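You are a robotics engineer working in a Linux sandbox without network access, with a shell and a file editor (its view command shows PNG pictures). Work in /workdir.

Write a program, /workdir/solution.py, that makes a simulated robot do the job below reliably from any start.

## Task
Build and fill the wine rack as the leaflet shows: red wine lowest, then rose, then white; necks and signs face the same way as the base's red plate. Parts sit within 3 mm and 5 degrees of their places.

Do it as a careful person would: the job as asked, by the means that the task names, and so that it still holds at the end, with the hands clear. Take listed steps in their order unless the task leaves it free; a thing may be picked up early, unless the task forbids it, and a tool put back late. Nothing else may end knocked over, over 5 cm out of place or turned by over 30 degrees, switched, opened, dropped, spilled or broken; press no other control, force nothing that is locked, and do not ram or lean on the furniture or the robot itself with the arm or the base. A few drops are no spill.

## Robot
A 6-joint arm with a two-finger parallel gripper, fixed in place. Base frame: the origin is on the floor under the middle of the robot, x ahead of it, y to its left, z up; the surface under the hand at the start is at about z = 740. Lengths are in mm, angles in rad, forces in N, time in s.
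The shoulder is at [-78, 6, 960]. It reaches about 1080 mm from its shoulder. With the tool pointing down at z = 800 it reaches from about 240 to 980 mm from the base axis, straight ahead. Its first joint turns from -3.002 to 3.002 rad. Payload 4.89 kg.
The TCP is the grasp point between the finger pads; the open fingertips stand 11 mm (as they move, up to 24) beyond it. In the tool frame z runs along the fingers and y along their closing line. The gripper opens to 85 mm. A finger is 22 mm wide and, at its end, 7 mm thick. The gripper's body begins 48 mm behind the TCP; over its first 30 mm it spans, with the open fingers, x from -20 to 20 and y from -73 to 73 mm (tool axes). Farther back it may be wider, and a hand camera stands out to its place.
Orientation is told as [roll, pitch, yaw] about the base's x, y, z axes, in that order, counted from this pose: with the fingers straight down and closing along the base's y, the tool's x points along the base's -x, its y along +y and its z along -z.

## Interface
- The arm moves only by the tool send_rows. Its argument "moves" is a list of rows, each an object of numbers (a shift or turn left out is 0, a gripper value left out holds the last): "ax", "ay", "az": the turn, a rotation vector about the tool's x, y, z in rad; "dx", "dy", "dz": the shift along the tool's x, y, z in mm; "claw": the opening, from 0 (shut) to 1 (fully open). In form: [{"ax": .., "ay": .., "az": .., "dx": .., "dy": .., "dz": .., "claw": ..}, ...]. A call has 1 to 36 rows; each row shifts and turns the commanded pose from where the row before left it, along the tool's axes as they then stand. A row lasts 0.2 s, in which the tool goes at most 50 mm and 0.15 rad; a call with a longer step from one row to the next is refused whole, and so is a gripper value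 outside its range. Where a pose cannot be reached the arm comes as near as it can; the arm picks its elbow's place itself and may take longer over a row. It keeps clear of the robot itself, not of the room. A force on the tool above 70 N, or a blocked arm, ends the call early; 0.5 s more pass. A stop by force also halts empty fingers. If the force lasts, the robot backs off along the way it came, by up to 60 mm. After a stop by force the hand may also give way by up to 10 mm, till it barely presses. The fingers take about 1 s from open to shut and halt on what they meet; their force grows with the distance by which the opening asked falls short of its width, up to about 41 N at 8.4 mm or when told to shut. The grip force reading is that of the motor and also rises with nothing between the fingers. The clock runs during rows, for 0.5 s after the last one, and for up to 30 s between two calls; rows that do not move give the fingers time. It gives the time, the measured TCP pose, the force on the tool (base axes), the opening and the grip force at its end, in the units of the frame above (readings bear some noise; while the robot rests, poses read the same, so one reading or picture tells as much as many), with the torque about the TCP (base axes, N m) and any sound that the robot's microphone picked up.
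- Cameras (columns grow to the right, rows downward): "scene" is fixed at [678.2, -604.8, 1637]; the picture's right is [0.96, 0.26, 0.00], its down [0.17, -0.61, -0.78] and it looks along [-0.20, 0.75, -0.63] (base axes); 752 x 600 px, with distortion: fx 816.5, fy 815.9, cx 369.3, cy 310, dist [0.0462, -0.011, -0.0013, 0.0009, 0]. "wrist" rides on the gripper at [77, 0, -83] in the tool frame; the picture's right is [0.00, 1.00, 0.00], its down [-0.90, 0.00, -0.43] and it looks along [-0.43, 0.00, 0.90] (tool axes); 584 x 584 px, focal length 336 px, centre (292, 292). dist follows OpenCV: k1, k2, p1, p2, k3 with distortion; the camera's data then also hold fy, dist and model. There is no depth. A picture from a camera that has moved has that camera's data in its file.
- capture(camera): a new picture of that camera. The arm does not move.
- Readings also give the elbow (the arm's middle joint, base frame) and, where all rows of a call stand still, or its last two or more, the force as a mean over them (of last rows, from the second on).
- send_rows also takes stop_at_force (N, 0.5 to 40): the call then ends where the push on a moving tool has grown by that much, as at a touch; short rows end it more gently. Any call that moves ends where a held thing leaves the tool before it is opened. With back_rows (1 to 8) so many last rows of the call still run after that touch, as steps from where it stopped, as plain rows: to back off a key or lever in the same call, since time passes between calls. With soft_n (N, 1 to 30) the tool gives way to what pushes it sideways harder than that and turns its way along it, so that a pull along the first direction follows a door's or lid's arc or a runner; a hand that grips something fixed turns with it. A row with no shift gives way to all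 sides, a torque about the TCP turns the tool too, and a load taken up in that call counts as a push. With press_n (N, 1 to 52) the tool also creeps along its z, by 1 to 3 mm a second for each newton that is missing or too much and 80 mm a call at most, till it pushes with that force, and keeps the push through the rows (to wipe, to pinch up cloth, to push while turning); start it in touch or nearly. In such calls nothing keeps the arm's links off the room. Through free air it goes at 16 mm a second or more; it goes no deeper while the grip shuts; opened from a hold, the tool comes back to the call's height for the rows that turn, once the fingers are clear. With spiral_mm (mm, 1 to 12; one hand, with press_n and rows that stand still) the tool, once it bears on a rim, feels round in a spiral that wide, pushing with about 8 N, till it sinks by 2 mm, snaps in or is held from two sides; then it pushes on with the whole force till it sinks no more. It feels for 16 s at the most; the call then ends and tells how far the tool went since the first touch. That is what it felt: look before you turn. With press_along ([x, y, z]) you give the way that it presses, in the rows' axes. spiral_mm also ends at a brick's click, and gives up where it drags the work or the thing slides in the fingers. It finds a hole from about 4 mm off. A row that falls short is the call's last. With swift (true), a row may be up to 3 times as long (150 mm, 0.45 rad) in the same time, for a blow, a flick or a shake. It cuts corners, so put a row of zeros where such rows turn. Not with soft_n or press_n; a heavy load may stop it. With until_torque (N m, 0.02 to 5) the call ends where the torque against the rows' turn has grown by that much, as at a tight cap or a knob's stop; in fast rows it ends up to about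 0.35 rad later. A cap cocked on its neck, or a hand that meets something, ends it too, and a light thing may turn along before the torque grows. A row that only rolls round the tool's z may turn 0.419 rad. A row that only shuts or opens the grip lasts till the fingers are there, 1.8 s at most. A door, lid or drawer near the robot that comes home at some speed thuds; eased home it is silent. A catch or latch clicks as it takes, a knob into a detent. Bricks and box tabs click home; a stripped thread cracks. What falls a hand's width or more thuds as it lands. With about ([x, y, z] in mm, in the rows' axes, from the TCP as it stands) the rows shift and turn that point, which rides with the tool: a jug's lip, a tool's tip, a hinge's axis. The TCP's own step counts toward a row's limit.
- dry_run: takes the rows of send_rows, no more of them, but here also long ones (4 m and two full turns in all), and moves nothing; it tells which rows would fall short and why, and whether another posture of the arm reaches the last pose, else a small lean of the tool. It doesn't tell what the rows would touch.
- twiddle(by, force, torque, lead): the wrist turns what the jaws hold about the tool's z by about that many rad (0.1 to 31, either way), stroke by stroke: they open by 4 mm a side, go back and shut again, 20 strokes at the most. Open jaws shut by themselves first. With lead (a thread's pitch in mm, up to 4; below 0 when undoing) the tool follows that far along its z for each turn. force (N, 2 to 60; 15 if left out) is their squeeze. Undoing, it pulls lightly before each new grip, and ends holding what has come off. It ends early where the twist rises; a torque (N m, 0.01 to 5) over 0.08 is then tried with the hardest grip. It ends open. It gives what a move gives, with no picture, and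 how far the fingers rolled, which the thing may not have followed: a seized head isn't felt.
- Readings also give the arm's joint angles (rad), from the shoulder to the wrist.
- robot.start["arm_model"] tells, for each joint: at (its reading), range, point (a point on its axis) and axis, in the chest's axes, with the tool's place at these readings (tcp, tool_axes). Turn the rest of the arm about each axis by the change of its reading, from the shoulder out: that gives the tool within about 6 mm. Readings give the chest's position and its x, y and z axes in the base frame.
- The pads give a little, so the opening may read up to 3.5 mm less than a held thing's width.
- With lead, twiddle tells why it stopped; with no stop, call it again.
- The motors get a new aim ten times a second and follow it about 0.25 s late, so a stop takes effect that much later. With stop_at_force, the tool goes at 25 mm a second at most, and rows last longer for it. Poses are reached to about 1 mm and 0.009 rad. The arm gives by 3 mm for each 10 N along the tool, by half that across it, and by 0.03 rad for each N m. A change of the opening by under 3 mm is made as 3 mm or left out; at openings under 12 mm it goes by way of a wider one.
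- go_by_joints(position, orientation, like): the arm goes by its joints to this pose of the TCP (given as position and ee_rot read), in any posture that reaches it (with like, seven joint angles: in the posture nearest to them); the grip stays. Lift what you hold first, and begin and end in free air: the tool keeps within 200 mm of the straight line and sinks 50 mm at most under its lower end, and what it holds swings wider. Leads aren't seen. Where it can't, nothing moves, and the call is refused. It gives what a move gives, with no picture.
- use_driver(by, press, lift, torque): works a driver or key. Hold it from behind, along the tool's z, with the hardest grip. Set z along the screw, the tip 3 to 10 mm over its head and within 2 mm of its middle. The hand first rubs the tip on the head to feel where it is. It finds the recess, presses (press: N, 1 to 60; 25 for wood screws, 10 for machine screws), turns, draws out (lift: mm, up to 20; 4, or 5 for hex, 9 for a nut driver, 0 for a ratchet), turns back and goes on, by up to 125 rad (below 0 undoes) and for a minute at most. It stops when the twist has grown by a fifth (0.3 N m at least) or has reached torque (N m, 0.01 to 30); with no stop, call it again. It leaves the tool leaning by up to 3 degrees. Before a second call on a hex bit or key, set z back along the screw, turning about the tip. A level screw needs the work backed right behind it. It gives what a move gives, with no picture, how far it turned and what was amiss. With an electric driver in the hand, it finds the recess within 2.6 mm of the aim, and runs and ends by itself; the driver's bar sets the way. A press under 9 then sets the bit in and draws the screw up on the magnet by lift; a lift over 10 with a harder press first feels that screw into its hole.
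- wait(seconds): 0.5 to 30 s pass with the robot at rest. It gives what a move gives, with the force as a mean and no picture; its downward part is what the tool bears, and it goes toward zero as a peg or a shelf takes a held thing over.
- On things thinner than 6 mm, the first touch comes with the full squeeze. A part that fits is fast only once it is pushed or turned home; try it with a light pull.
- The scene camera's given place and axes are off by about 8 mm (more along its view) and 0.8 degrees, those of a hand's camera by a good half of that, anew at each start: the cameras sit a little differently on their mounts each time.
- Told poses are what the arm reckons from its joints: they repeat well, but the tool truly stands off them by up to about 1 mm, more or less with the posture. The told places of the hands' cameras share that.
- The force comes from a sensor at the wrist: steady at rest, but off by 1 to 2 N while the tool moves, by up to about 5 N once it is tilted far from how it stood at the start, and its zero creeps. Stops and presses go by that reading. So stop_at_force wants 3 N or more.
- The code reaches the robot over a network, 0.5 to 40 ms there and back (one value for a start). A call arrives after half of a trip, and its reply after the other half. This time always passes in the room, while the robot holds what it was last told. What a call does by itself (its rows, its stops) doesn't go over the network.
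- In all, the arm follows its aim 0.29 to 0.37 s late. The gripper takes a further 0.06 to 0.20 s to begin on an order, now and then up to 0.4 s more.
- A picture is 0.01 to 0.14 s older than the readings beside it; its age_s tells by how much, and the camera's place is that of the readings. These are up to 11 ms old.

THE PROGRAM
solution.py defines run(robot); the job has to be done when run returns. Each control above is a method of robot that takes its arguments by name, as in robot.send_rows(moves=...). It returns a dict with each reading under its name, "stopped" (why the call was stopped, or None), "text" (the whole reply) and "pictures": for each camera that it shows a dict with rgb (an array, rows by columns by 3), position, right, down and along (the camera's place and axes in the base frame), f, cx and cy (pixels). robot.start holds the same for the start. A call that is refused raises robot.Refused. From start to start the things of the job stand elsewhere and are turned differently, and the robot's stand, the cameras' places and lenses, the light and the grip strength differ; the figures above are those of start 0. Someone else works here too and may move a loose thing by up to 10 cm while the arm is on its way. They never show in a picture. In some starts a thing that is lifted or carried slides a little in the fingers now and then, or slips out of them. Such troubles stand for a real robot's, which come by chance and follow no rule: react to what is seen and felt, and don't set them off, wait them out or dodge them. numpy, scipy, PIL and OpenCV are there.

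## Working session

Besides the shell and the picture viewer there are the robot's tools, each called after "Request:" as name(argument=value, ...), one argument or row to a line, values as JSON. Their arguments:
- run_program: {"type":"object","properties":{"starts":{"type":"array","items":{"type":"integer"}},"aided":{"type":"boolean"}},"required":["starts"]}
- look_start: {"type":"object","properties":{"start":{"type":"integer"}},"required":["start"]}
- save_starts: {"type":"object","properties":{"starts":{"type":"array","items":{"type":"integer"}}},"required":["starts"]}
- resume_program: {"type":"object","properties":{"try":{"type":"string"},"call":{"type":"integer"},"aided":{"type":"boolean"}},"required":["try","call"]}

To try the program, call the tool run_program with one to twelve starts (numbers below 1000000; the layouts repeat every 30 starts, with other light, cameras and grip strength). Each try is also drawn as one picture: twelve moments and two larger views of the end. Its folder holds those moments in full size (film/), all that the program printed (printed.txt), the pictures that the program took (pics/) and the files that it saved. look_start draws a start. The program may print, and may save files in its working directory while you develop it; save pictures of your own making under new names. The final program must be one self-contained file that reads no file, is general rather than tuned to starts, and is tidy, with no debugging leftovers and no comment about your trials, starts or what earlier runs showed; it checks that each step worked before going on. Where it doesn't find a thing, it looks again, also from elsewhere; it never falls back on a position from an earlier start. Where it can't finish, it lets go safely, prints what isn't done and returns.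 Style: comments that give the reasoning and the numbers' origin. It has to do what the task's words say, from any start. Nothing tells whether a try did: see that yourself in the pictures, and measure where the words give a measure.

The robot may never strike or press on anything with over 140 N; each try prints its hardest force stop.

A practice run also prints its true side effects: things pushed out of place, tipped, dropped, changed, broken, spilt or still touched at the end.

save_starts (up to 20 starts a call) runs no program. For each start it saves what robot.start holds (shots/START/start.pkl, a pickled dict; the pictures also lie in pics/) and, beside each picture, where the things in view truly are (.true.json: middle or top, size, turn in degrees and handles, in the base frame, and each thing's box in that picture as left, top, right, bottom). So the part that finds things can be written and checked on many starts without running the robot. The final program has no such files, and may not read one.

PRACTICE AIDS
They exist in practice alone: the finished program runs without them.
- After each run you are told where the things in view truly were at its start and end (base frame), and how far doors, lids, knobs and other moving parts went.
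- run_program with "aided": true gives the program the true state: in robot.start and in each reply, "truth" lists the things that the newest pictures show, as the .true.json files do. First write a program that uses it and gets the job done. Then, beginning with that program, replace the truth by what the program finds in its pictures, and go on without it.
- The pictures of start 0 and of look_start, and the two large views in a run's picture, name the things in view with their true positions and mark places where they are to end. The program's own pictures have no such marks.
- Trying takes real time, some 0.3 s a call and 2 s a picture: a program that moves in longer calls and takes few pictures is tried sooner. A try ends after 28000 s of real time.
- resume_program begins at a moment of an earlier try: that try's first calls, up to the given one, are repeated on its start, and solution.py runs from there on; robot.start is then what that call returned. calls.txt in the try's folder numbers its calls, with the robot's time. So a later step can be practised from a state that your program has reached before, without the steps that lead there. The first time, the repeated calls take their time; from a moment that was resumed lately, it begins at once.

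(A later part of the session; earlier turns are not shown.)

```bash
cd /workdir && cat src/50_find.py src/60_arm.py
```

```text
# ---------------------------------------------------------------- finding the parts

# A tone is (log G/R, log G/B, log G) less the table's, which cancels the camera's
# cast and the light's strength. Each top face's tone, and its spread, as pictured:
TONES = {
    "base": ((-0.37, 0.29, 0.25), (0.08, 0.14, 0.35)),
    "oak rail": ((-0.38, 0.30, 0.15), (0.08, 0.14, 0.35)),
    "dark rail": ((-0.41, 0.12, -0.53), (0.11, 0.16, 0.42)),
    "side board": ((-0.22, 0.12, 0.68), (0.08, 0.10, 0.28)),
    "red sign": ((-0.82, -0.20, -0.62), (0.25, 0.10, 0.45)),
    "black sign": ((-0.13, -0.11, -0.62), (0.06, 0.08, 0.45)),
    "red wine": ((-1.25, -0.19, -0.70), (0.30, 0.10, 0.45)),
    "rose wine": ((-0.64, -0.27, 0.30), (0.14, 0.08, 0.30)),
    "white wine": ((-0.23, 0.80, 0.70), (0.08, 0.28, 0.30)),
    "leaflet": ((-0.16, -0.07, 0.50), (0.06, 0.07, 0.35)),
}
# A cap's glossy top can look paler than it is, so the wine is told by the bottle's shoulder.
SHOULDERS = {"red wine": (-0.02, 0.16, -0.73), "rose wine": (-0.39, 0.02, 0.13), "white wine": (-0.16, 0.17, 0.33)}
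STOCK = {"base": 1, "oak rail": 3, "dark rail": 3, "side board": 6, "red sign": 1, "black sign": 1,
         "red wine": 2, "rose wine": 2, "white wine": 2, "leaflet": 1}


def raw_tones(view):
    log = np.log(view.smooth + 3)  # the 3 keeps the grain of black pixels in bounds
    return np.dstack([log[..., 1] - log[..., 0], log[..., 1] - log[..., 2], log[..., 1]])


def greenish(view):
    """Wide patches of the table's green, under any colour cast."""
    tones = cv2.blur(raw_tones(view), (5, 5))
    green = (tones[..., :2].sum(2) > 0.2) & (tones[..., :2].min(2) > 0) & (tones[..., 2] > 3.7)
    return cv2.morphologyEx(green * view.free, cv2.MORPH_OPEN, np.ones((13, 13))) > 0


class Table:
    """The table top, as far as it has been seen: height, tone and outline."""

    def __init__(self, z):
        self.z, self.tone, self.samples = z, None, []
        self.outline(np.empty((0, 2)))

    def learn(self, view):
        green = greenish(view)[::6, ::6]
        if not green.any():
            return
        self.samples.append(raw_tones(view)[::6, ::6][green])
        self.tone = np.median(np.vstack(self.samples), 0)
        points = view.on_plane(np.argwhere(green)[:, ::-1] * 6, self.z)[:, :2]
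        points = points[norm(points - view.eye[:2]) < 900]  # farther rays graze too flatly
        self.outline(np.vstack([points, self.hull]))

    def outline(self, points):
        """Sets the outline, and a fence of half-planes round it and the robot's place: walls may stand beyond."""
        self.hull = cv2.convexHull(points.astype(np.float32))[:, 0] if len(points) else points
        angles = np.linspace(0, 2 * np.pi, 12, endpoint=False)
        ring = HUB[:2] + 480 * np.c_[np.cos(angles), np.sin(angles)]
        corners = cv2.approxPolyDP(cv2.convexHull(np.vstack([ring, self.hull]).astype(np.float32)), 8, True)[:, 0]
        inward = unit(np.roll(corners, -1, 0) - corners)[:, ::-1] * [-1, 1]
        inward *= np.sign(np.sum(inward * (HUB[:2] - corners), 1))[:, None]
        self.fence = inward, np.sum(inward * corners, 1)

    def inside(self, point):
        """How far a point lies within the outline."""
        return cv2.pointPolygonTest(self.hull, (float(point[0]), float(point[1])), True)

    def likeness(self, view, kind):
        """For each pixel, from 0 to 1, how well it matches a kind's tone (or the table's)."""
        raw = raw_tones(view)
        tones = raw - self.tone.astype(np.float32)
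        grain = 1.2 * np.exp(-raw[..., 2])
        if kind == "table":  # shadows and the glow of wood nearby change its tone a little
            off = np.minimum(tones[..., 0], 0) ** 2 + 0.3 * (np.maximum(tones[..., 0], 0) ** 2 + tones[..., 1] ** 2)
            return np.exp(-0.5 * off / (0.035 + grain) ** 2) * (tones[..., 2] > -1.3) * (tones[..., 2] < 0.6)
        wanted = np.array([TONES[k] for k in (WINES if kind == "cap" else [kind])], np.float32)
        match = np.max([np.exp(-0.5 * np.sum(((tones - tone) / spread) ** 2, -1)) for tone, spread in wanted], 0)
        match = np.minimum(1.6 * match, 1)
        if kind == "leaflet":  # its drawings count as paper
            match = cv2.morphologyEx(match, cv2.MORPH_CLOSE, np.ones((21, 21)))
        return match


class Plan:
    """A grid over a part of the table, on which the views are laid over each other."""

    def __init__(self, table, views, low, high, cell=2.0):
        self.table, self.views, self.low, self.cell = table, views, np.asarray(low), cell
        self.places = np.dstack(np.meshgrid(np.arange(low[0], high[0], cell), np.arange(low[1], high[1], cell)))
        self.bare = [table.likeness(v, "table") * v.free for v in views]

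    def layer(self, kind, height):
        """Where a level face of this kind's tone may lie at this height, from 0 to 1.

        Only a face at that very height shows in the same cell from every side;
        and nothing is in a cell through which some view sees the table.
        """
        total, count, bare = np.zeros((3,) + self.places.shape[:2], np.float32)
        points = np.dstack([self.places, np.full(self.places.shape[:2], self.table.z + height)])
        for view, table in zip(self.views, self.bare):
            pixels = view.pixels(points)
            steep = ((view.eye[2] - points[..., 2]) / norm(view.eye - points)) ** 6  # least is hidden from above
            weight = view.sample(view.free, pixels) * steep
            total += weight * view.sample(self.table.likeness(view, kind), pixels)
            count += weight
            bare = np.maximum(bare, view.sample(table, pixels))
        return total / (count + 1e-3) * (1 - 0.7 * bare)

    def solid(self, points):
        """For each point, from 0 to 1, how surely no view sees the table through it."""
        return 1 - np.max([view.sample(bare, view.pixels(points)) for view, bare in zip(self.views, self.bare)], 0)

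    def spots(self, layer, inner, outer, yaws, apart):
        """Places (score, x, y, yaw) where the layer is high at `inner` and low at `outer`.

        The probes come in groups, one for each side of the shape; each side must show.
        """
        pad = int(np.abs(outer).max() * 1.5 / self.cell) + 2
        padded = np.pad(layer, pad)
        centres = np.argwhere(cv2.blur(layer, (3, 3)) > 0.2)
        index = (centres + pad) @ [padded.shape[1], 1]
        best, best_yaw = np.zeros((2, len(centres)))
        for yaw in yaws:
            cells = np.round(np.array([inner, outer]) @ turn(EZ * yaw)[:2, :2].T / self.cell).astype(int)
            values = padded.ravel()[index[:, None, None, None] + cells @ [1, padded.shape[1]]].mean(-1)
            sides = values[:, 0] - values[:, 1]
            score = (sides.mean(1) + sides.min(1)) / 2
            best_yaw[score > best] = yaw
            best = np.maximum(best, score)
        places, found = self.places[tuple(centres.T)], []
        while len(best) and best.max() > 0.08 and len(found) < 12:
            k = best.argmax()
            found.append((best[k], *places[k], best_yaw[k]))
            off = (places - places[k]) @ turn(EZ * best_yaw[k])[:2, :2]
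            best[(np.abs(off) < apart).all(1)] = 0
        return found


def box_probes(a, b, inset=4.0, count=9):
    """Probes just inside and just outside the four sides of a rectangle of half sizes a and b."""
    share = np.linspace(-1, 1, count)
    rings = []
    for step in (-inset, inset + 1):
        long = np.c_[share * (a - inset), np.full(count, b + step)]
        short = np.c_[np.full(count, a + step), share * (b - inset)]
        rings.append([long, -long, short, -short])
    return np.array(rings)


def ring_probes(inner, outer):
    angles = np.linspace(0, 2 * np.pi, 16, endpoint=False).reshape(4, 4)
    return np.multiply.outer([inner, outer], np.dstack([np.cos(angles), np.sin(angles)]))


def bar_guesses(plan, kind, fallen):
    """Scored guesses at bars (or the base) that stand upright, or that lie on a side."""
    length, thick, tall = Thing(kind, np.eye(4)).high
    if fallen:
        height, size = THICK, np.array([length, tall / 2])
        rests = [frame((0, side * tall / 2, thick), turn(side * EX * np.pi / 2)) for side in (-1, 1)]
    else:
        height = {"base": PLATE, "oak rail": 31.0, "dark rail": 40.0}.get(kind, tall)  # mean heights
        size, rests = np.array([length, thick]), [np.eye(4)]
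    spots = plan.spots(plan.layer(kind, height), *box_probes(*size), np.radians(np.arange(0, 180, 2)), size * 0.8 + 6)
    return [(score, Thing(kind, level_frame(x, y, plan.table.z, yaw) @ rest))
            for score, x, y, yaw in spots for rest in rests]


def leaflet_guesses(plan):
    """Only its lower edge lies on the table, and the rest hides what is behind: so that edge is sought."""
    edge = np.c_[np.linspace(-200, 200, 15), np.zeros(15)].reshape(3, 5, 2)
    ends = np.c_[np.full(5, 212), np.linspace(-15, 5, 5)]
    inner = [*edge + [0, -14], ends - [12, 0], (ends - [12, 0]) * [-1, 1]]
    outer = [*edge + [0, -36], ends + [22, 0], (ends + [22, 0]) * [-1, 1]]
    spots = plan.spots(plan.layer("leaflet", 6.0), inner, outer, np.radians(np.arange(0, 360, 3)), 100)
    found = [(score, Thing("leaflet", level_frame(x, y, plan.table.z, yaw) @ frame((0, -25, 0))))
             for score, x, y, yaw in spots[:5]]
    refine([[thing] for _, thing in found], plan.views, [], ON_TABLE, widths=(9, 6, 4))  # the probes leave 15 mm open
    return found


def wine_in(pose, plan, others):
    """The kind of wine in a bottle at this pose."""
    z, angle = np.meshgrid(np.arange(104.0, 129, 6), np.linspace(0, 2 * np.pi, 12, endpoint=False))
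    radius = np.interp(z, *BOTTLE_SIDE.T) - 3
    points = apply(pose, np.dstack([radius * np.cos(angle), radius * np.sin(angle), z]).reshape(-1, 3))
    tones = np.vstack([v.sample(raw_tones(v), v.pixels(points[v.sees(points, others)])) for v in plan.views])
    tone = np.median(tones, 0) - plan.table.tone if len(tones) else 0
    return min(WINES, key=lambda kind: norm((tone - np.array(SHOULDERS[kind])) * [1, 1, 0.4]))


def bottle_guesses(plan, fallen, others):
    """Scored guesses at bottles, found by their caps."""
    if not fallen:
        spots = plan.spots(plan.layer("cap", BOTTLE_LENGTH - 6), *ring_probes(CAP_R - 5, CAP_R + 8), [0.0], 40)
        poses = [(score, level_frame(x, y, plan.table.z, 0)) for score, x, y, _ in spots]
    else:  # from its cap, a lying bottle reaches to where its body is solid and the table shows beside it
        poses, cap = [], (CAP_FROM + BOTTLE_LENGTH) / 2
        probes = np.array([[(0, y, z) for z in range(15, 105, 10) for y in (-r, r)] for r in (19, 33)])
        for score, x, y, _ in plan.spots(plan.layer("cap", BOTTLE_R), *ring_probes(CAP_R - 5, 30), [0.0], 40):
            ways = [level_frame(x, y, plan.table.z, yaw) @ frame((-cap, 0, BOTTLE_R), turn(EY * np.pi / 2))
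                    for yaw in np.radians(np.arange(0, 360, 2))]
            fits = np.array([plan.solid(apply(way, probes)).mean(1) @ [1, -0.4] for way in ways])
            peaks = np.flatnonzero((fits >= np.roll(fits, 1)) & (fits > np.roll(fits, -1)) & (fits > 0.5))
            poses += [(score * (0.3 + fits[k]), ways[k]) for k in peaks]
    return [(score, Thing(wine_in(pose, plan, others), pose)) for score, pose in poses]


def overlap(a, b):
    core = apply(a.pose, a.low + (a.high - a.low) * np.array(
        list(itertools.product(np.linspace(0.05, 0.95, 19), (0.2, 0.5, 0.8), (0.1, 0.4)))))
    return (b.distance(core) < -1).mean() > 0.08


def needed_support(thing):
    """Midway between the shares of edges that show at a right and at a wrong pose; glass and the base show fewer."""
    return 0.46 if thing.is_bottle or thing.kind == "base" else 0.57


def find(table, views, wanted, known, low, high, fallen=False, lens=None):
    """Finds things of the wanted kinds (a count for each) between two corners of the table."""
    fine, coarse = Plan(table, views, low, high), Plan(table, views, low, high, 4.0)
    tries = bottle_guesses(fine, fallen, known) if set(wanted) & set(WINES) else []
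    for kind in [kind for kind in wanted if kind not in WINES]:
        if kind == "leaflet":
            tries += leaflet_guesses(coarse)
        else:
            tries += bar_guesses(coarse, kind, False) if kind == "base" else bar_guesses(fine, kind, fallen)
    tries = [thing for score, thing in sorted(tries, key=lambda guess: -guess[0])
             if score > 0.2 and thing.kind in wanted and table.inside(thing.middle) > 0]
    found = []
    for _ in range(5):  # where the best guess fails the check, the next best gets its turn
        new = []
        for thing in tries:
            if (sum(t.kind == thing.kind for t in found + new) < wanted[thing.kind]
                    and not any(overlap(thing, t) or overlap(t, thing) for t in known + found + new)):
                new.append(thing)
        if not new:
            break
        tries = [t for t in tries if t not in new]
        refine([[t] for t in found + new], views, known + found + new, ON_TABLE, lens=lens, widths=(3, 2, 1.2, 1))
        found += [t for t in new if support(t, views, known + found + new)[0] > needed_support(t)]
    return found


def face_marks(table, thing, views, others):
    """How strongly the -y and the +y face show the red plate or the lettering (1 is the threshold).

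    None stands for a face that no view shows well enough.
    """
    is_base = thing.kind == "base"
    x, z = np.meshgrid(np.arange(-54.0, 55, 1.5), (6.0, 9.0, 12.0) if is_base else np.arange(9, thing.high[2] - 4, 2))
    marks = []
    for side in (-1, 1):
        points = apply(thing.pose, np.dstack([x, np.full(x.shape, side * thing.high[1]), z]))
        normal, values = side * thing.pose[:3, 1], []
        for view in views:
            toward = view.eye - points.mean((0, 1))
            if normal @ unit(toward) * view.f / norm(toward) < 0.25:  # pixels for each mm up the face
                continue
            rows = view.sees(points.reshape(-1, 3), [t for t in others if t is not thing], 2).reshape(x.shape).all(1)
            if rows.mean() < 0.65:
                continue
            tones = view.sample(raw_tones(view), view.pixels(points[rows])) - table.tone
            if is_base:  # wood and table have about 0 in this measure, the plate about 0.9
                values.append(-np.median(tones[..., :2].sum(-1)) / 0.4)
            else:  # letters ripple the brightness along their line
                values.append((tones[..., 2] - cv2.blur(tones[..., 2], (9, 1))).std(1).max() / 0.075)
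        marks.append(float(np.median(values)) if values else None)
    return marks


# ---------------------------------------------------------------- moving the arm

ROW = np.array([46.0, 0.138])  # a row's shift and turn, a little under the limits of 50 mm and 0.15 rad
MAX_ROWS = 36


class Setback(Exception):
    """A step went wrong in a way that another try may mend."""


def eased(poses, pace):
    """Runs of row poses along a path, each of which starts and ends slowly and fits a call."""
    steps = np.array([gap(a, b) for a, b in zip(poses, poses[1:])])
    length = np.r_[0, np.cumsum((steps / ROW).max(1) + 1e-6)] / pace
    count = int(np.ceil(length[-1] / (MAX_ROWS - 4)))
    rows = np.arange(np.ceil(length[-1] / count) + 2)
    speed = np.minimum(np.minimum(rows + 1, len(rows) - rows), 3)
    runs = []
    for k in range(count):
        marks = np.interp((k + np.cumsum(speed) / speed.sum()) * length[-1] / count, length, range(len(poses)))
        before = np.minimum(marks.astype(int), len(poses) - 2)
        runs.append([blend(poses[i], poses[i + 1], mark - i) for i, mark in zip(before, marks)])
    return runs


class Arm:
    """Turns poses into rows."""

    def __init__(self, robot):
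        self.robot, self.reading = robot, robot.start
        # Rows add to the commanded pose, which no reading tells. It is taken to be the
        # measured one, so that errors cannot add up, unless the tool presses on something.
        self.aim = self.pose

    @property
    def pose(self):
        return frame(self.reading["position"], Rotation.from_euler("xyz", self.reading["ee_rot"]).as_matrix() @ DOWN)

    @property
    def joints(self):
        return np.delete(self.reading["joint angles"], 2)  # the third of the seven stands still

    @property
    def opening(self):
        return float(np.clip(self.reading["gripper_width"], 0, MAX_OPENING))

    @property
    def force(self):
        return np.array(self.reading["contact_force"])

    def send(self, poses, opening=None, **options):
        """One call through these poses; returns why it was stopped, or None."""
        rows = []
        for a, b in zip([self.aim] + poses, poses):
            step = inverse(a) @ b
            rows.append(dict(zip(("dx", "dy", "dz", "ax", "ay", "az"),
                                 map(float, [*step[:3, 3], *turn_of(step[:3, :3])]))))
        if opening is not None:
            rows[0]["claw"] = opening / MAX_OPENING
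        self.reading = self.robot.send_rows(moves=rows, **options)
        pressing = not self.reading["stopped"] and "stop_at_force" in options and gap(self.pose, poses[-1])[0] > 1.5
        self.aim = poses[-1] if pressing else self.pose
        return self.reading["stopped"]

    def follow(self, legs, opening=None, pace=1.0):
        """Goes along legs (lists of poses) through free air, slowing down between them."""
        calls, last = [[]], self.aim
        for leg in legs:
            for run in eased([last] + leg, pace):
                if len(calls[-1]) + len(run) >= MAX_ROWS:
                    calls.append([])
                calls[-1] += run
            last = leg[-1]
        calls[-1].append(last)  # a still row, so that a picture finds the arm at rest
        for poses in calls:
            stopped, opening = self.send(poses, opening), None
            if stopped:
                raise Setback(f"the arm was stopped: {stopped}")
        if gap(self.pose, last)[0] > 8:
            print("   short", self.reading["text"], last)  #DEV
            raise Setback("the arm fell short of its aim")

    def line(self, goal, opening=None, pace=0.6):
        self.follow([[goal]], opening, pace)

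    def feel(self, goal, step=5.0, force=5.0):
        """Goes straight toward the goal till something resists; returns why it stopped, or None."""
        start = self.aim
        shift, angle = gap(start, goal)
        count = int(np.clip(np.ceil(max(shift / step, angle / 0.03)), 1, MAX_ROWS))
        return self.send([blend(start, goal, (k + 1) / count) for k in range(count)], stop_at_force=force)

    def grip(self, opening):
        """Drives the fingers; the second row covers the gripper's delay of up to 0.6 s."""
        self.send([self.aim] * 2, opening)

    def look(self, lens):
        return View(self.robot.capture(camera="wrist")["pictures"]["wrist"], self.opening, lens)
```

```bash
cd /workdir && cat src/70_space.py src/80_look.py
```

```text
# ---------------------------------------------------------------- keeping clear

CAMERA_BOXES = [((60, -20, -124), (98, 20, -82)), ((35, -12, -128), (62, 12, -100))]  # with its bracket
# Least distances to other things: they grow with the doubt about each shape.
PAD_GAP, HAND_GAP, ARM_GAP, TRAVEL_GAP = 1.5, 4.0, 10.0, 20.0


def box_points(low, high, pitch):
    axes = [np.linspace(a, b, int(np.ceil((b - a) / pitch)) + 1) for a, b in zip(low, high)]
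    return np.array(list(itertools.product(*axes)))


@functools.lru_cache(maxsize=None)
def hand_points(opening):
    """Points of the hand, closer together than a part is thick, and the gap that each needs."""
    points = np.vstack([box_points(low, high, 15) for low, high in [*hand_boxes(opening), *CAMERA_BOXES]])
    return points, np.where(points[:, 2] > fingertip(opening) - 39, PAD_GAP, HAND_GAP)


@functools.lru_cache(maxsize=None)
def load_points(kind):
    """Points on a held thing, in its own axes."""
    thing = Thing(kind, np.eye(4))
    if not thing.is_bottle:
        return box_points(thing.low, thing.high, 16)
    z, angle = np.meshgrid(np.linspace(0, BOTTLE_LENGTH, 12), np.linspace(0, 2 * np.pi, 8, endpoint=False))
    radius = np.interp(z, *BOTTLE_SIDE.T)
    return np.dstack([radius * np.cos(angle), radius * np.sin(angle), z]).reshape(-1, 3)


def arm_balls(q):
    """The tool's pose, and balls (centre, radius) that cover the links, as side views show them."""
    tool, elbow, end, first, second = arm_points(q)
    aside, ahead, axis = unit(first - end), unit(second - first), tool[:3, 2]
    links = [(HUB + 138 * aside, elbow + 138 * aside, 54, 11), (elbow - 20 * aside, elbow + 160 * aside, 62, 4),
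             (elbow, end, 43, 12), (end - 25 * aside, first, 42, 6), (first - 25 * ahead, second, 42, 5),
             (second - 25 * axis, tool[:3, 3] - 112 * axis, 40, 7)]
    return tool, np.vstack([np.c_[np.linspace(a, b, count), np.full(count, radius)] for a, b, radius, count in links])


LONG_LINKS = 26  # the first balls, up to the forearm's end: the hand itself can run into these


def straight(pose, by, pitch=22.0):
    """Joint angles along a straight shift, or None where it is out of reach."""
    path = []
    for share in np.linspace(0, 1, int(norm(by) / pitch) + 2):
        q = joints_for(shifted(pose, share * by))
        if q is None or (path and np.abs(q - path[-1]).max() > 0.5):
            return None
        path.append(q)
    return path


class Sweep:
    """The room that hand, arm and load take along a path of joint angles.

    `load` is a held thing with its pose in the tool frame. Distances are told
    beyond the gaps above, and only up to FAR.
    """
    FAR = 25.0

    def __init__(self, path, opening, load=None):
        tools, self.balls = map(np.array, zip(*map(arm_balls, path)))
        local, gaps = hand_points(round(opening))
        if load is not None:
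            held = apply(load[1], load_points(load[0].kind))
            local, gaps = np.vstack([local, held]), np.r_[gaps, np.zeros(len(held))]
        self.hand = local @ tools[:, :3, :3].transpose(0, 2, 1) + tools[:, None, :3, 3]
        self.points = np.concatenate([self.hand, self.balls[..., :3]], 1).reshape(-1, 3)
        self.gaps = np.tile(np.r_[gaps, self.balls[0, :, 3] + ARM_GAP], len(path))
        self.lowest = self.points[:, 2] - self.gaps

    def to_room(self, table):
        """Distance to the table, the walls and the arm's own long links."""
        links = self.balls[:, None, :LONG_LINKS]
        own = (norm(self.hand[:, ::13, None] - links[..., :3]) - links[..., 3]).min() - ARM_GAP
        inward, offsets = table.fence
        walls = ((self.points[:, :2] @ inward.T - offsets).min(1) - self.gaps).min()
        return min(self.FAR, own, walls, self.lowest.min() - table.z)

    def to(self, thing):
        middle, size = thing.middle, (thing.high - thing.low) / 2
        near = self.lowest < middle[2] + np.abs(thing.pose[2, :3]) @ size + self.FAR
        points, gaps = self.points[near], self.gaps[near]
        near = norm(points - middle) - gaps < norm(size) + self.FAR
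        return min(self.FAR, (thing.distance(points[near]) - gaps[near]).min()) if near.any() else self.FAR


class Space:
    """Ways for the arm past what stands on the table."""

    def __init__(self, table, things):
        self.table, self.things = table, things

    def room(self, path, opening, load=None, floor=0.0):
        """The least distance to anything; the hand and its load also keep `floor` above the table."""
        sweep = Sweep(path, opening, load)
        least = min(sweep.to_room(self.table), sweep.hand[..., 2].min() - self.table.z - floor)
        return min([least] + [sweep.to(thing) for thing in self.things])

    def exits(self, pose, opening, load, floor):
        """Ways from a pose straight up (or up and inward, where reach runs out) into free air."""
        here = joints_for(pose)
        if here is None:
            return []
        allowed = min(0.0, self.room([here], opening, load)) - 1
        inward = -unit((pose[:3, 3] - HUB) * [1, 1, 0])
        ways, path = [], [here]
        for _ in range(10):
            if self.room(path[-1:], opening, load, floor) >= TRAVEL_GAP:
                ways.append(path)
            for step in (40 * EZ, 35 * EZ + 25 * inward, 25 * EZ + 45 * inward):
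                more = straight(pose, step)
                if more and self.room(more, opening, load) >= allowed:
                    pose, path = shifted(pose, step), path + more[1:]
                    break
            else:
                break
        return ways

    def route(self, start, goal, opening, load=None, floors=(0.0,)):
        """Legs of poses from start to goal: up, across by the joints, and down. None if there is no way."""
        for floor in floors:
            pairs = itertools.product(self.exits(start, opening, load, floor), self.exits(goal, opening, load, floor))
            for up, down in sorted(pairs, key=lambda pair: len(pair[0]) ** 2 + len(pair[1]) ** 2):
                # These joint steps move no point of the hand by much over 30 mm.
                count = int(np.abs((down[-1] - up[-1]) / [0.04, 0.04, 0.06, 0.1, 0.1, 0.15]).max()) + 2
                across = list(np.linspace(up[-1], down[-1], count))
                if all(self.room(across[k::3], opening, load, floor) >= TRAVEL_GAP - 1 for k in range(min(3, count))):
                    return [[arm_points(q)[0] for q in leg[1:]] for leg in (up, across, down[::-1]) if len(leg) > 1]
        return None


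# ---------------------------------------------------------------- looking round

TABLE_Z = 740.0  # as the task gives it
UNSEEN = 290.0  # before the survey, the hand keeps above the leaflet's height
# The survey's rings round the arm's first axis: radius, the hand's turn and its outward lean.
# The turns differ so that the camera's mount can be fitted; the lean shows the far side.
RINGS = [(440, 1.4, 0.0), (590, -0.9, 0.0), (790, 2.5, 0.0), (720, 0.0, 0.25)]
SIGHT = unit(np.array([-0.17, 0, 1.0]))  # through the middle of the picture's free part, in tool axes
SPINS = np.radians(np.arange(0, 360, 30))
FACED = ("base", "red sign", "black sign")  # these have a front, which is their -y
HALF_TURN = frame(axes=turn(EZ * np.pi))


def camera_pose(eye, axes):
    return frame(eye - axes @ MOUNT[:3, 3], axes)


def effort(a, b):
    """Roughly how many rows it takes from one set of joint angles to another."""
    return norm((a - b) * [14, 14, 10, 7, 7, 7])


class Scout:
    """Keeps the model of the table true to what the camera sees."""

    def __init__(self, robot):
        self.arm, self.lens, self.table = Arm(robot), Lens(), Table(TABLE_Z)
        self.things = []
        self.space = Space(self.table, self.things)
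        self.built = {}  # each part in the rack, with its place in the base's axes
        self.load = None  # the held part, with its pose in the tool frame
        self.table.learn(View(robot.start["pictures"]["wrist"], self.arm.opening, self.lens))

    @property
    def base(self):
        return next((t for t in self.things if t.kind == "base"), None)

    @property
    def rack(self):
        return [self.base, *self.built]

    @property
    def everything(self):
        return self.things + ([self.load[0]] if self.load else [])

    def group(self, thing):
        """What moves as one with a thing."""
        return self.rack if thing is self.base else [thing]

    def missing(self):
        have = [t.kind for t in self.everything]
        return {kind: count - have.count(kind) for kind, count in STOCK.items() if count > have.count(kind)}

    def look(self):
        view = self.arm.look(self.lens)
        if self.load:
            self.load[0].pose = view.tool @ self.load[1]
        return view

    def travel(self, goal, opening=None, floors=(BOTTLE_LENGTH, 0.0)):
        """Goes to a pose, if there is a way: over the bottles' height if it can, in case one was moved."""
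        legs = self.space.route(self.arm.pose, goal, opening or self.arm.opening, self.load, floors)
        if legs:
            self.arm.follow(legs, opening, 0.8 if self.load else 1.0)
        return bool(legs)

    def snapshot(self, pose, floors=(BOTTLE_LENGTH, 0.0)):
        """A picture of the table from a pose, in a list that is empty if there is no way there."""
        if self.space.room([joints_for(pose)], self.arm.opening, self.load) < TRAVEL_GAP or not self.travel(pose, None, floors):
            return []
        view = self.look()
        if self.load:
            view.mask(self.load[0].corners())
        return [view]

    def survey(self, phase):
        """Pictures of the whole table from 510 mm above it and 210 mm apart, the nearest first."""
        todo, views = [], []
        for radius, spin, lean in RINGS:
            for angle in np.arange(-2.8 + phase * 210 / radius, 2.8, 210 / radius):
                eye = np.array([HUB[0] + radius * np.cos(angle), radius * np.sin(angle), TABLE_Z + 510])
                pose = camera_pose(eye, turn(EZ * (angle + spin)) @ turn(-EY * lean) @ DOWN)
                todo += [(eye, pose, joints_for(pose))] if joints_for(pose) is not None else []
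        while True:
            here = self.arm.joints
            todo.sort(key=lambda item: effort(item[2], here))
            for k, (eye, pose, _) in enumerate(todo):
                new = self.snapshot(pose, (UNSEEN,)) if self.table.inside(eye) > -40 else []
                if new:
                    views += new
                    self.table.learn(new[0])
                    del todo[k]
                    break
            else:
                return views

    def view_of(self, target, offset, near=None):
        """A picture of a point from about this offset; nearer to the arm's foot where reach runs out."""
        here = self.arm.joints if near is None else near
        for back in range(0, 400, 50):
            eye = target + offset - back * unit((target + offset - HUB) * [1, 1, 0])
            sight, options = unit(target - eye), []
            for spin in SPINS:
                axes = turn(EZ * spin) @ DOWN
                tilt = unit(np.cross(axes @ SIGHT, sight)) * np.arccos(np.clip(axes @ SIGHT @ sight, -1, 1))
                pose = camera_pose(eye, turn(tilt) @ axes)
                q = joints_for(pose)
                if q is not None and strain(q) == 0:
                    options.append((effort(q, here), pose))
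            for _, pose in sorted(options, key=lambda option: option[0])[:4]:
                views = self.snapshot(pose)
                if views:
                    return views
        return []

    def register(self, views, low, high, lens=None):
        """Forgets the loose things that the views show to be gone, and finds those that are missing."""
        for thing in [t for t in self.things if t not in self.built and not (self.built and t is self.base)]:
            near = np.all((thing.middle[:2] > low + 60) & (thing.middle[:2] < high - 60))
            if near and thing.kind != "leaflet" and support(thing, views, self.things)[1] > 60:
                if not self.locate([thing], views):
                    self.things.remove(thing)
        for fallen in (False, True):
            found = find(self.table, views, self.missing(), self.things, low, high, fallen, lens) if self.missing() else []
            self.things += found
            for thing in found:
                thing.faced = thing.kind not in FACED or self.face(thing, views)
                if lens is None or fallen: print("   found", thing.kind, thing.middle, thing.pose[:3, 2])  #DEV

    def take_stock(self):
        """Surveys the table; once more, from other places, if something is missing."""
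        for phase in (0.0, 0.5):
            views = self.survey(phase)
            fresh = self.lens.doubt > 3 and len(views) > 2
            if fresh:
                calibrate_by_features(self.lens, views)
                self.lens.doubt = 3.0
                for view in views:
                    view.mask_hand()
            self.register(views, self.table.hull.min(0), self.table.hull.max(0), self.lens if fresh else None)
            if not self.missing():
                return

    def search(self, place):
        """Looks round a place where something has changed, and then everywhere if need be."""
        centre, views = np.r_[place[:2], self.table.z + 30], []
        for angle in bearing(centre) + np.arange(5) * 0.4 * np.pi:
            views += self.view_of(centre, np.array([120 * np.cos(angle), 120 * np.sin(angle), 430]))
        self.register(views, centre[:2] - 280, centre[:2] + 280)
        if self.missing():
            self.take_stock()

    def locate(self, group, views, spread=ON_TABLE):
        """Fits a rigid group anew; leaves it as it was, and says so, if it isn't there."""
        before = [t.pose for t in group]
        refine([group], views, self.everything, spread, widths=(4, 2.5, 1.5, 1))
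        shares = np.array([support(t, views, self.everything) for t in group])
        share = shares[:, 0] @ shares[:, 1] / max(shares[:, 1].sum(), 1)
        print("   locate", group[0].kind, len(group), round(share, 2), shares[:, 1].sum(), np.round(gap(before[0], group[0].pose), 3))  #DEV
        if share > needed_support(group[0]):
            return True
        for thing, pose in zip(group, before):
            thing.pose = pose
        return False

    def confirm(self, thing, views):
        if not self.locate(self.group(thing), views):
            raise Setback(f"the {thing.kind} is not where it was", thing.middle)

    def inspect(self, views):
        """Checks that nothing else in these views has been moved."""
        for thing in [t for t in self.things if t not in self.built and t.kind != "leaflet"]:
            share, count = np.array([support(t, views, self.everything) for t in self.group(thing)]).T
            if count.sum() > 40 and share @ count < 0.45 * count.sum():
                self.confirm(thing, views)

    def face(self, thing, views, last_resort=False):
        """Turns the model so that its front has the red plate or the lettering, if the views show which."""
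        front, back = face_marks(self.table, thing, views, self.things)
        print("   marks", thing.kind, front, back)  #DEV
        if last_resort and (front is None) != (back is None):  # a blank face tells where the other is
            front, back = (2 - back, back) if front is None else (front, 2 - front)
        if max(front or 0, back or 0) < 1:
            return False
        if (back or 0) > (front or 0):
            thing.pose = thing.pose @ HALF_TURN
        return True

    def ensure_faced(self, thing):
        """Looks at a thing's long sides, the nearer first, till its front is known."""
        views = []
        toward = thing.pose[:3, 1] * np.sign(thing.pose[:3, 1] @ (HUB - thing.middle))
        for out, up in ((170, 240), (-170, 240), (110, 260), (-110, 260)):
            if not thing.faced:
                views += self.view_of(thing.middle + np.sign(out) * thing.high[1] * toward, out * toward + up * EZ)
                self.confirm(thing, views)
                thing.faced = self.face(thing, views)
        thing.faced = thing.faced or self.face(thing, views, last_resort=True)
        if not thing.faced:
            raise Setback(f"the front of the {thing.kind} does not show", thing.middle)
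```

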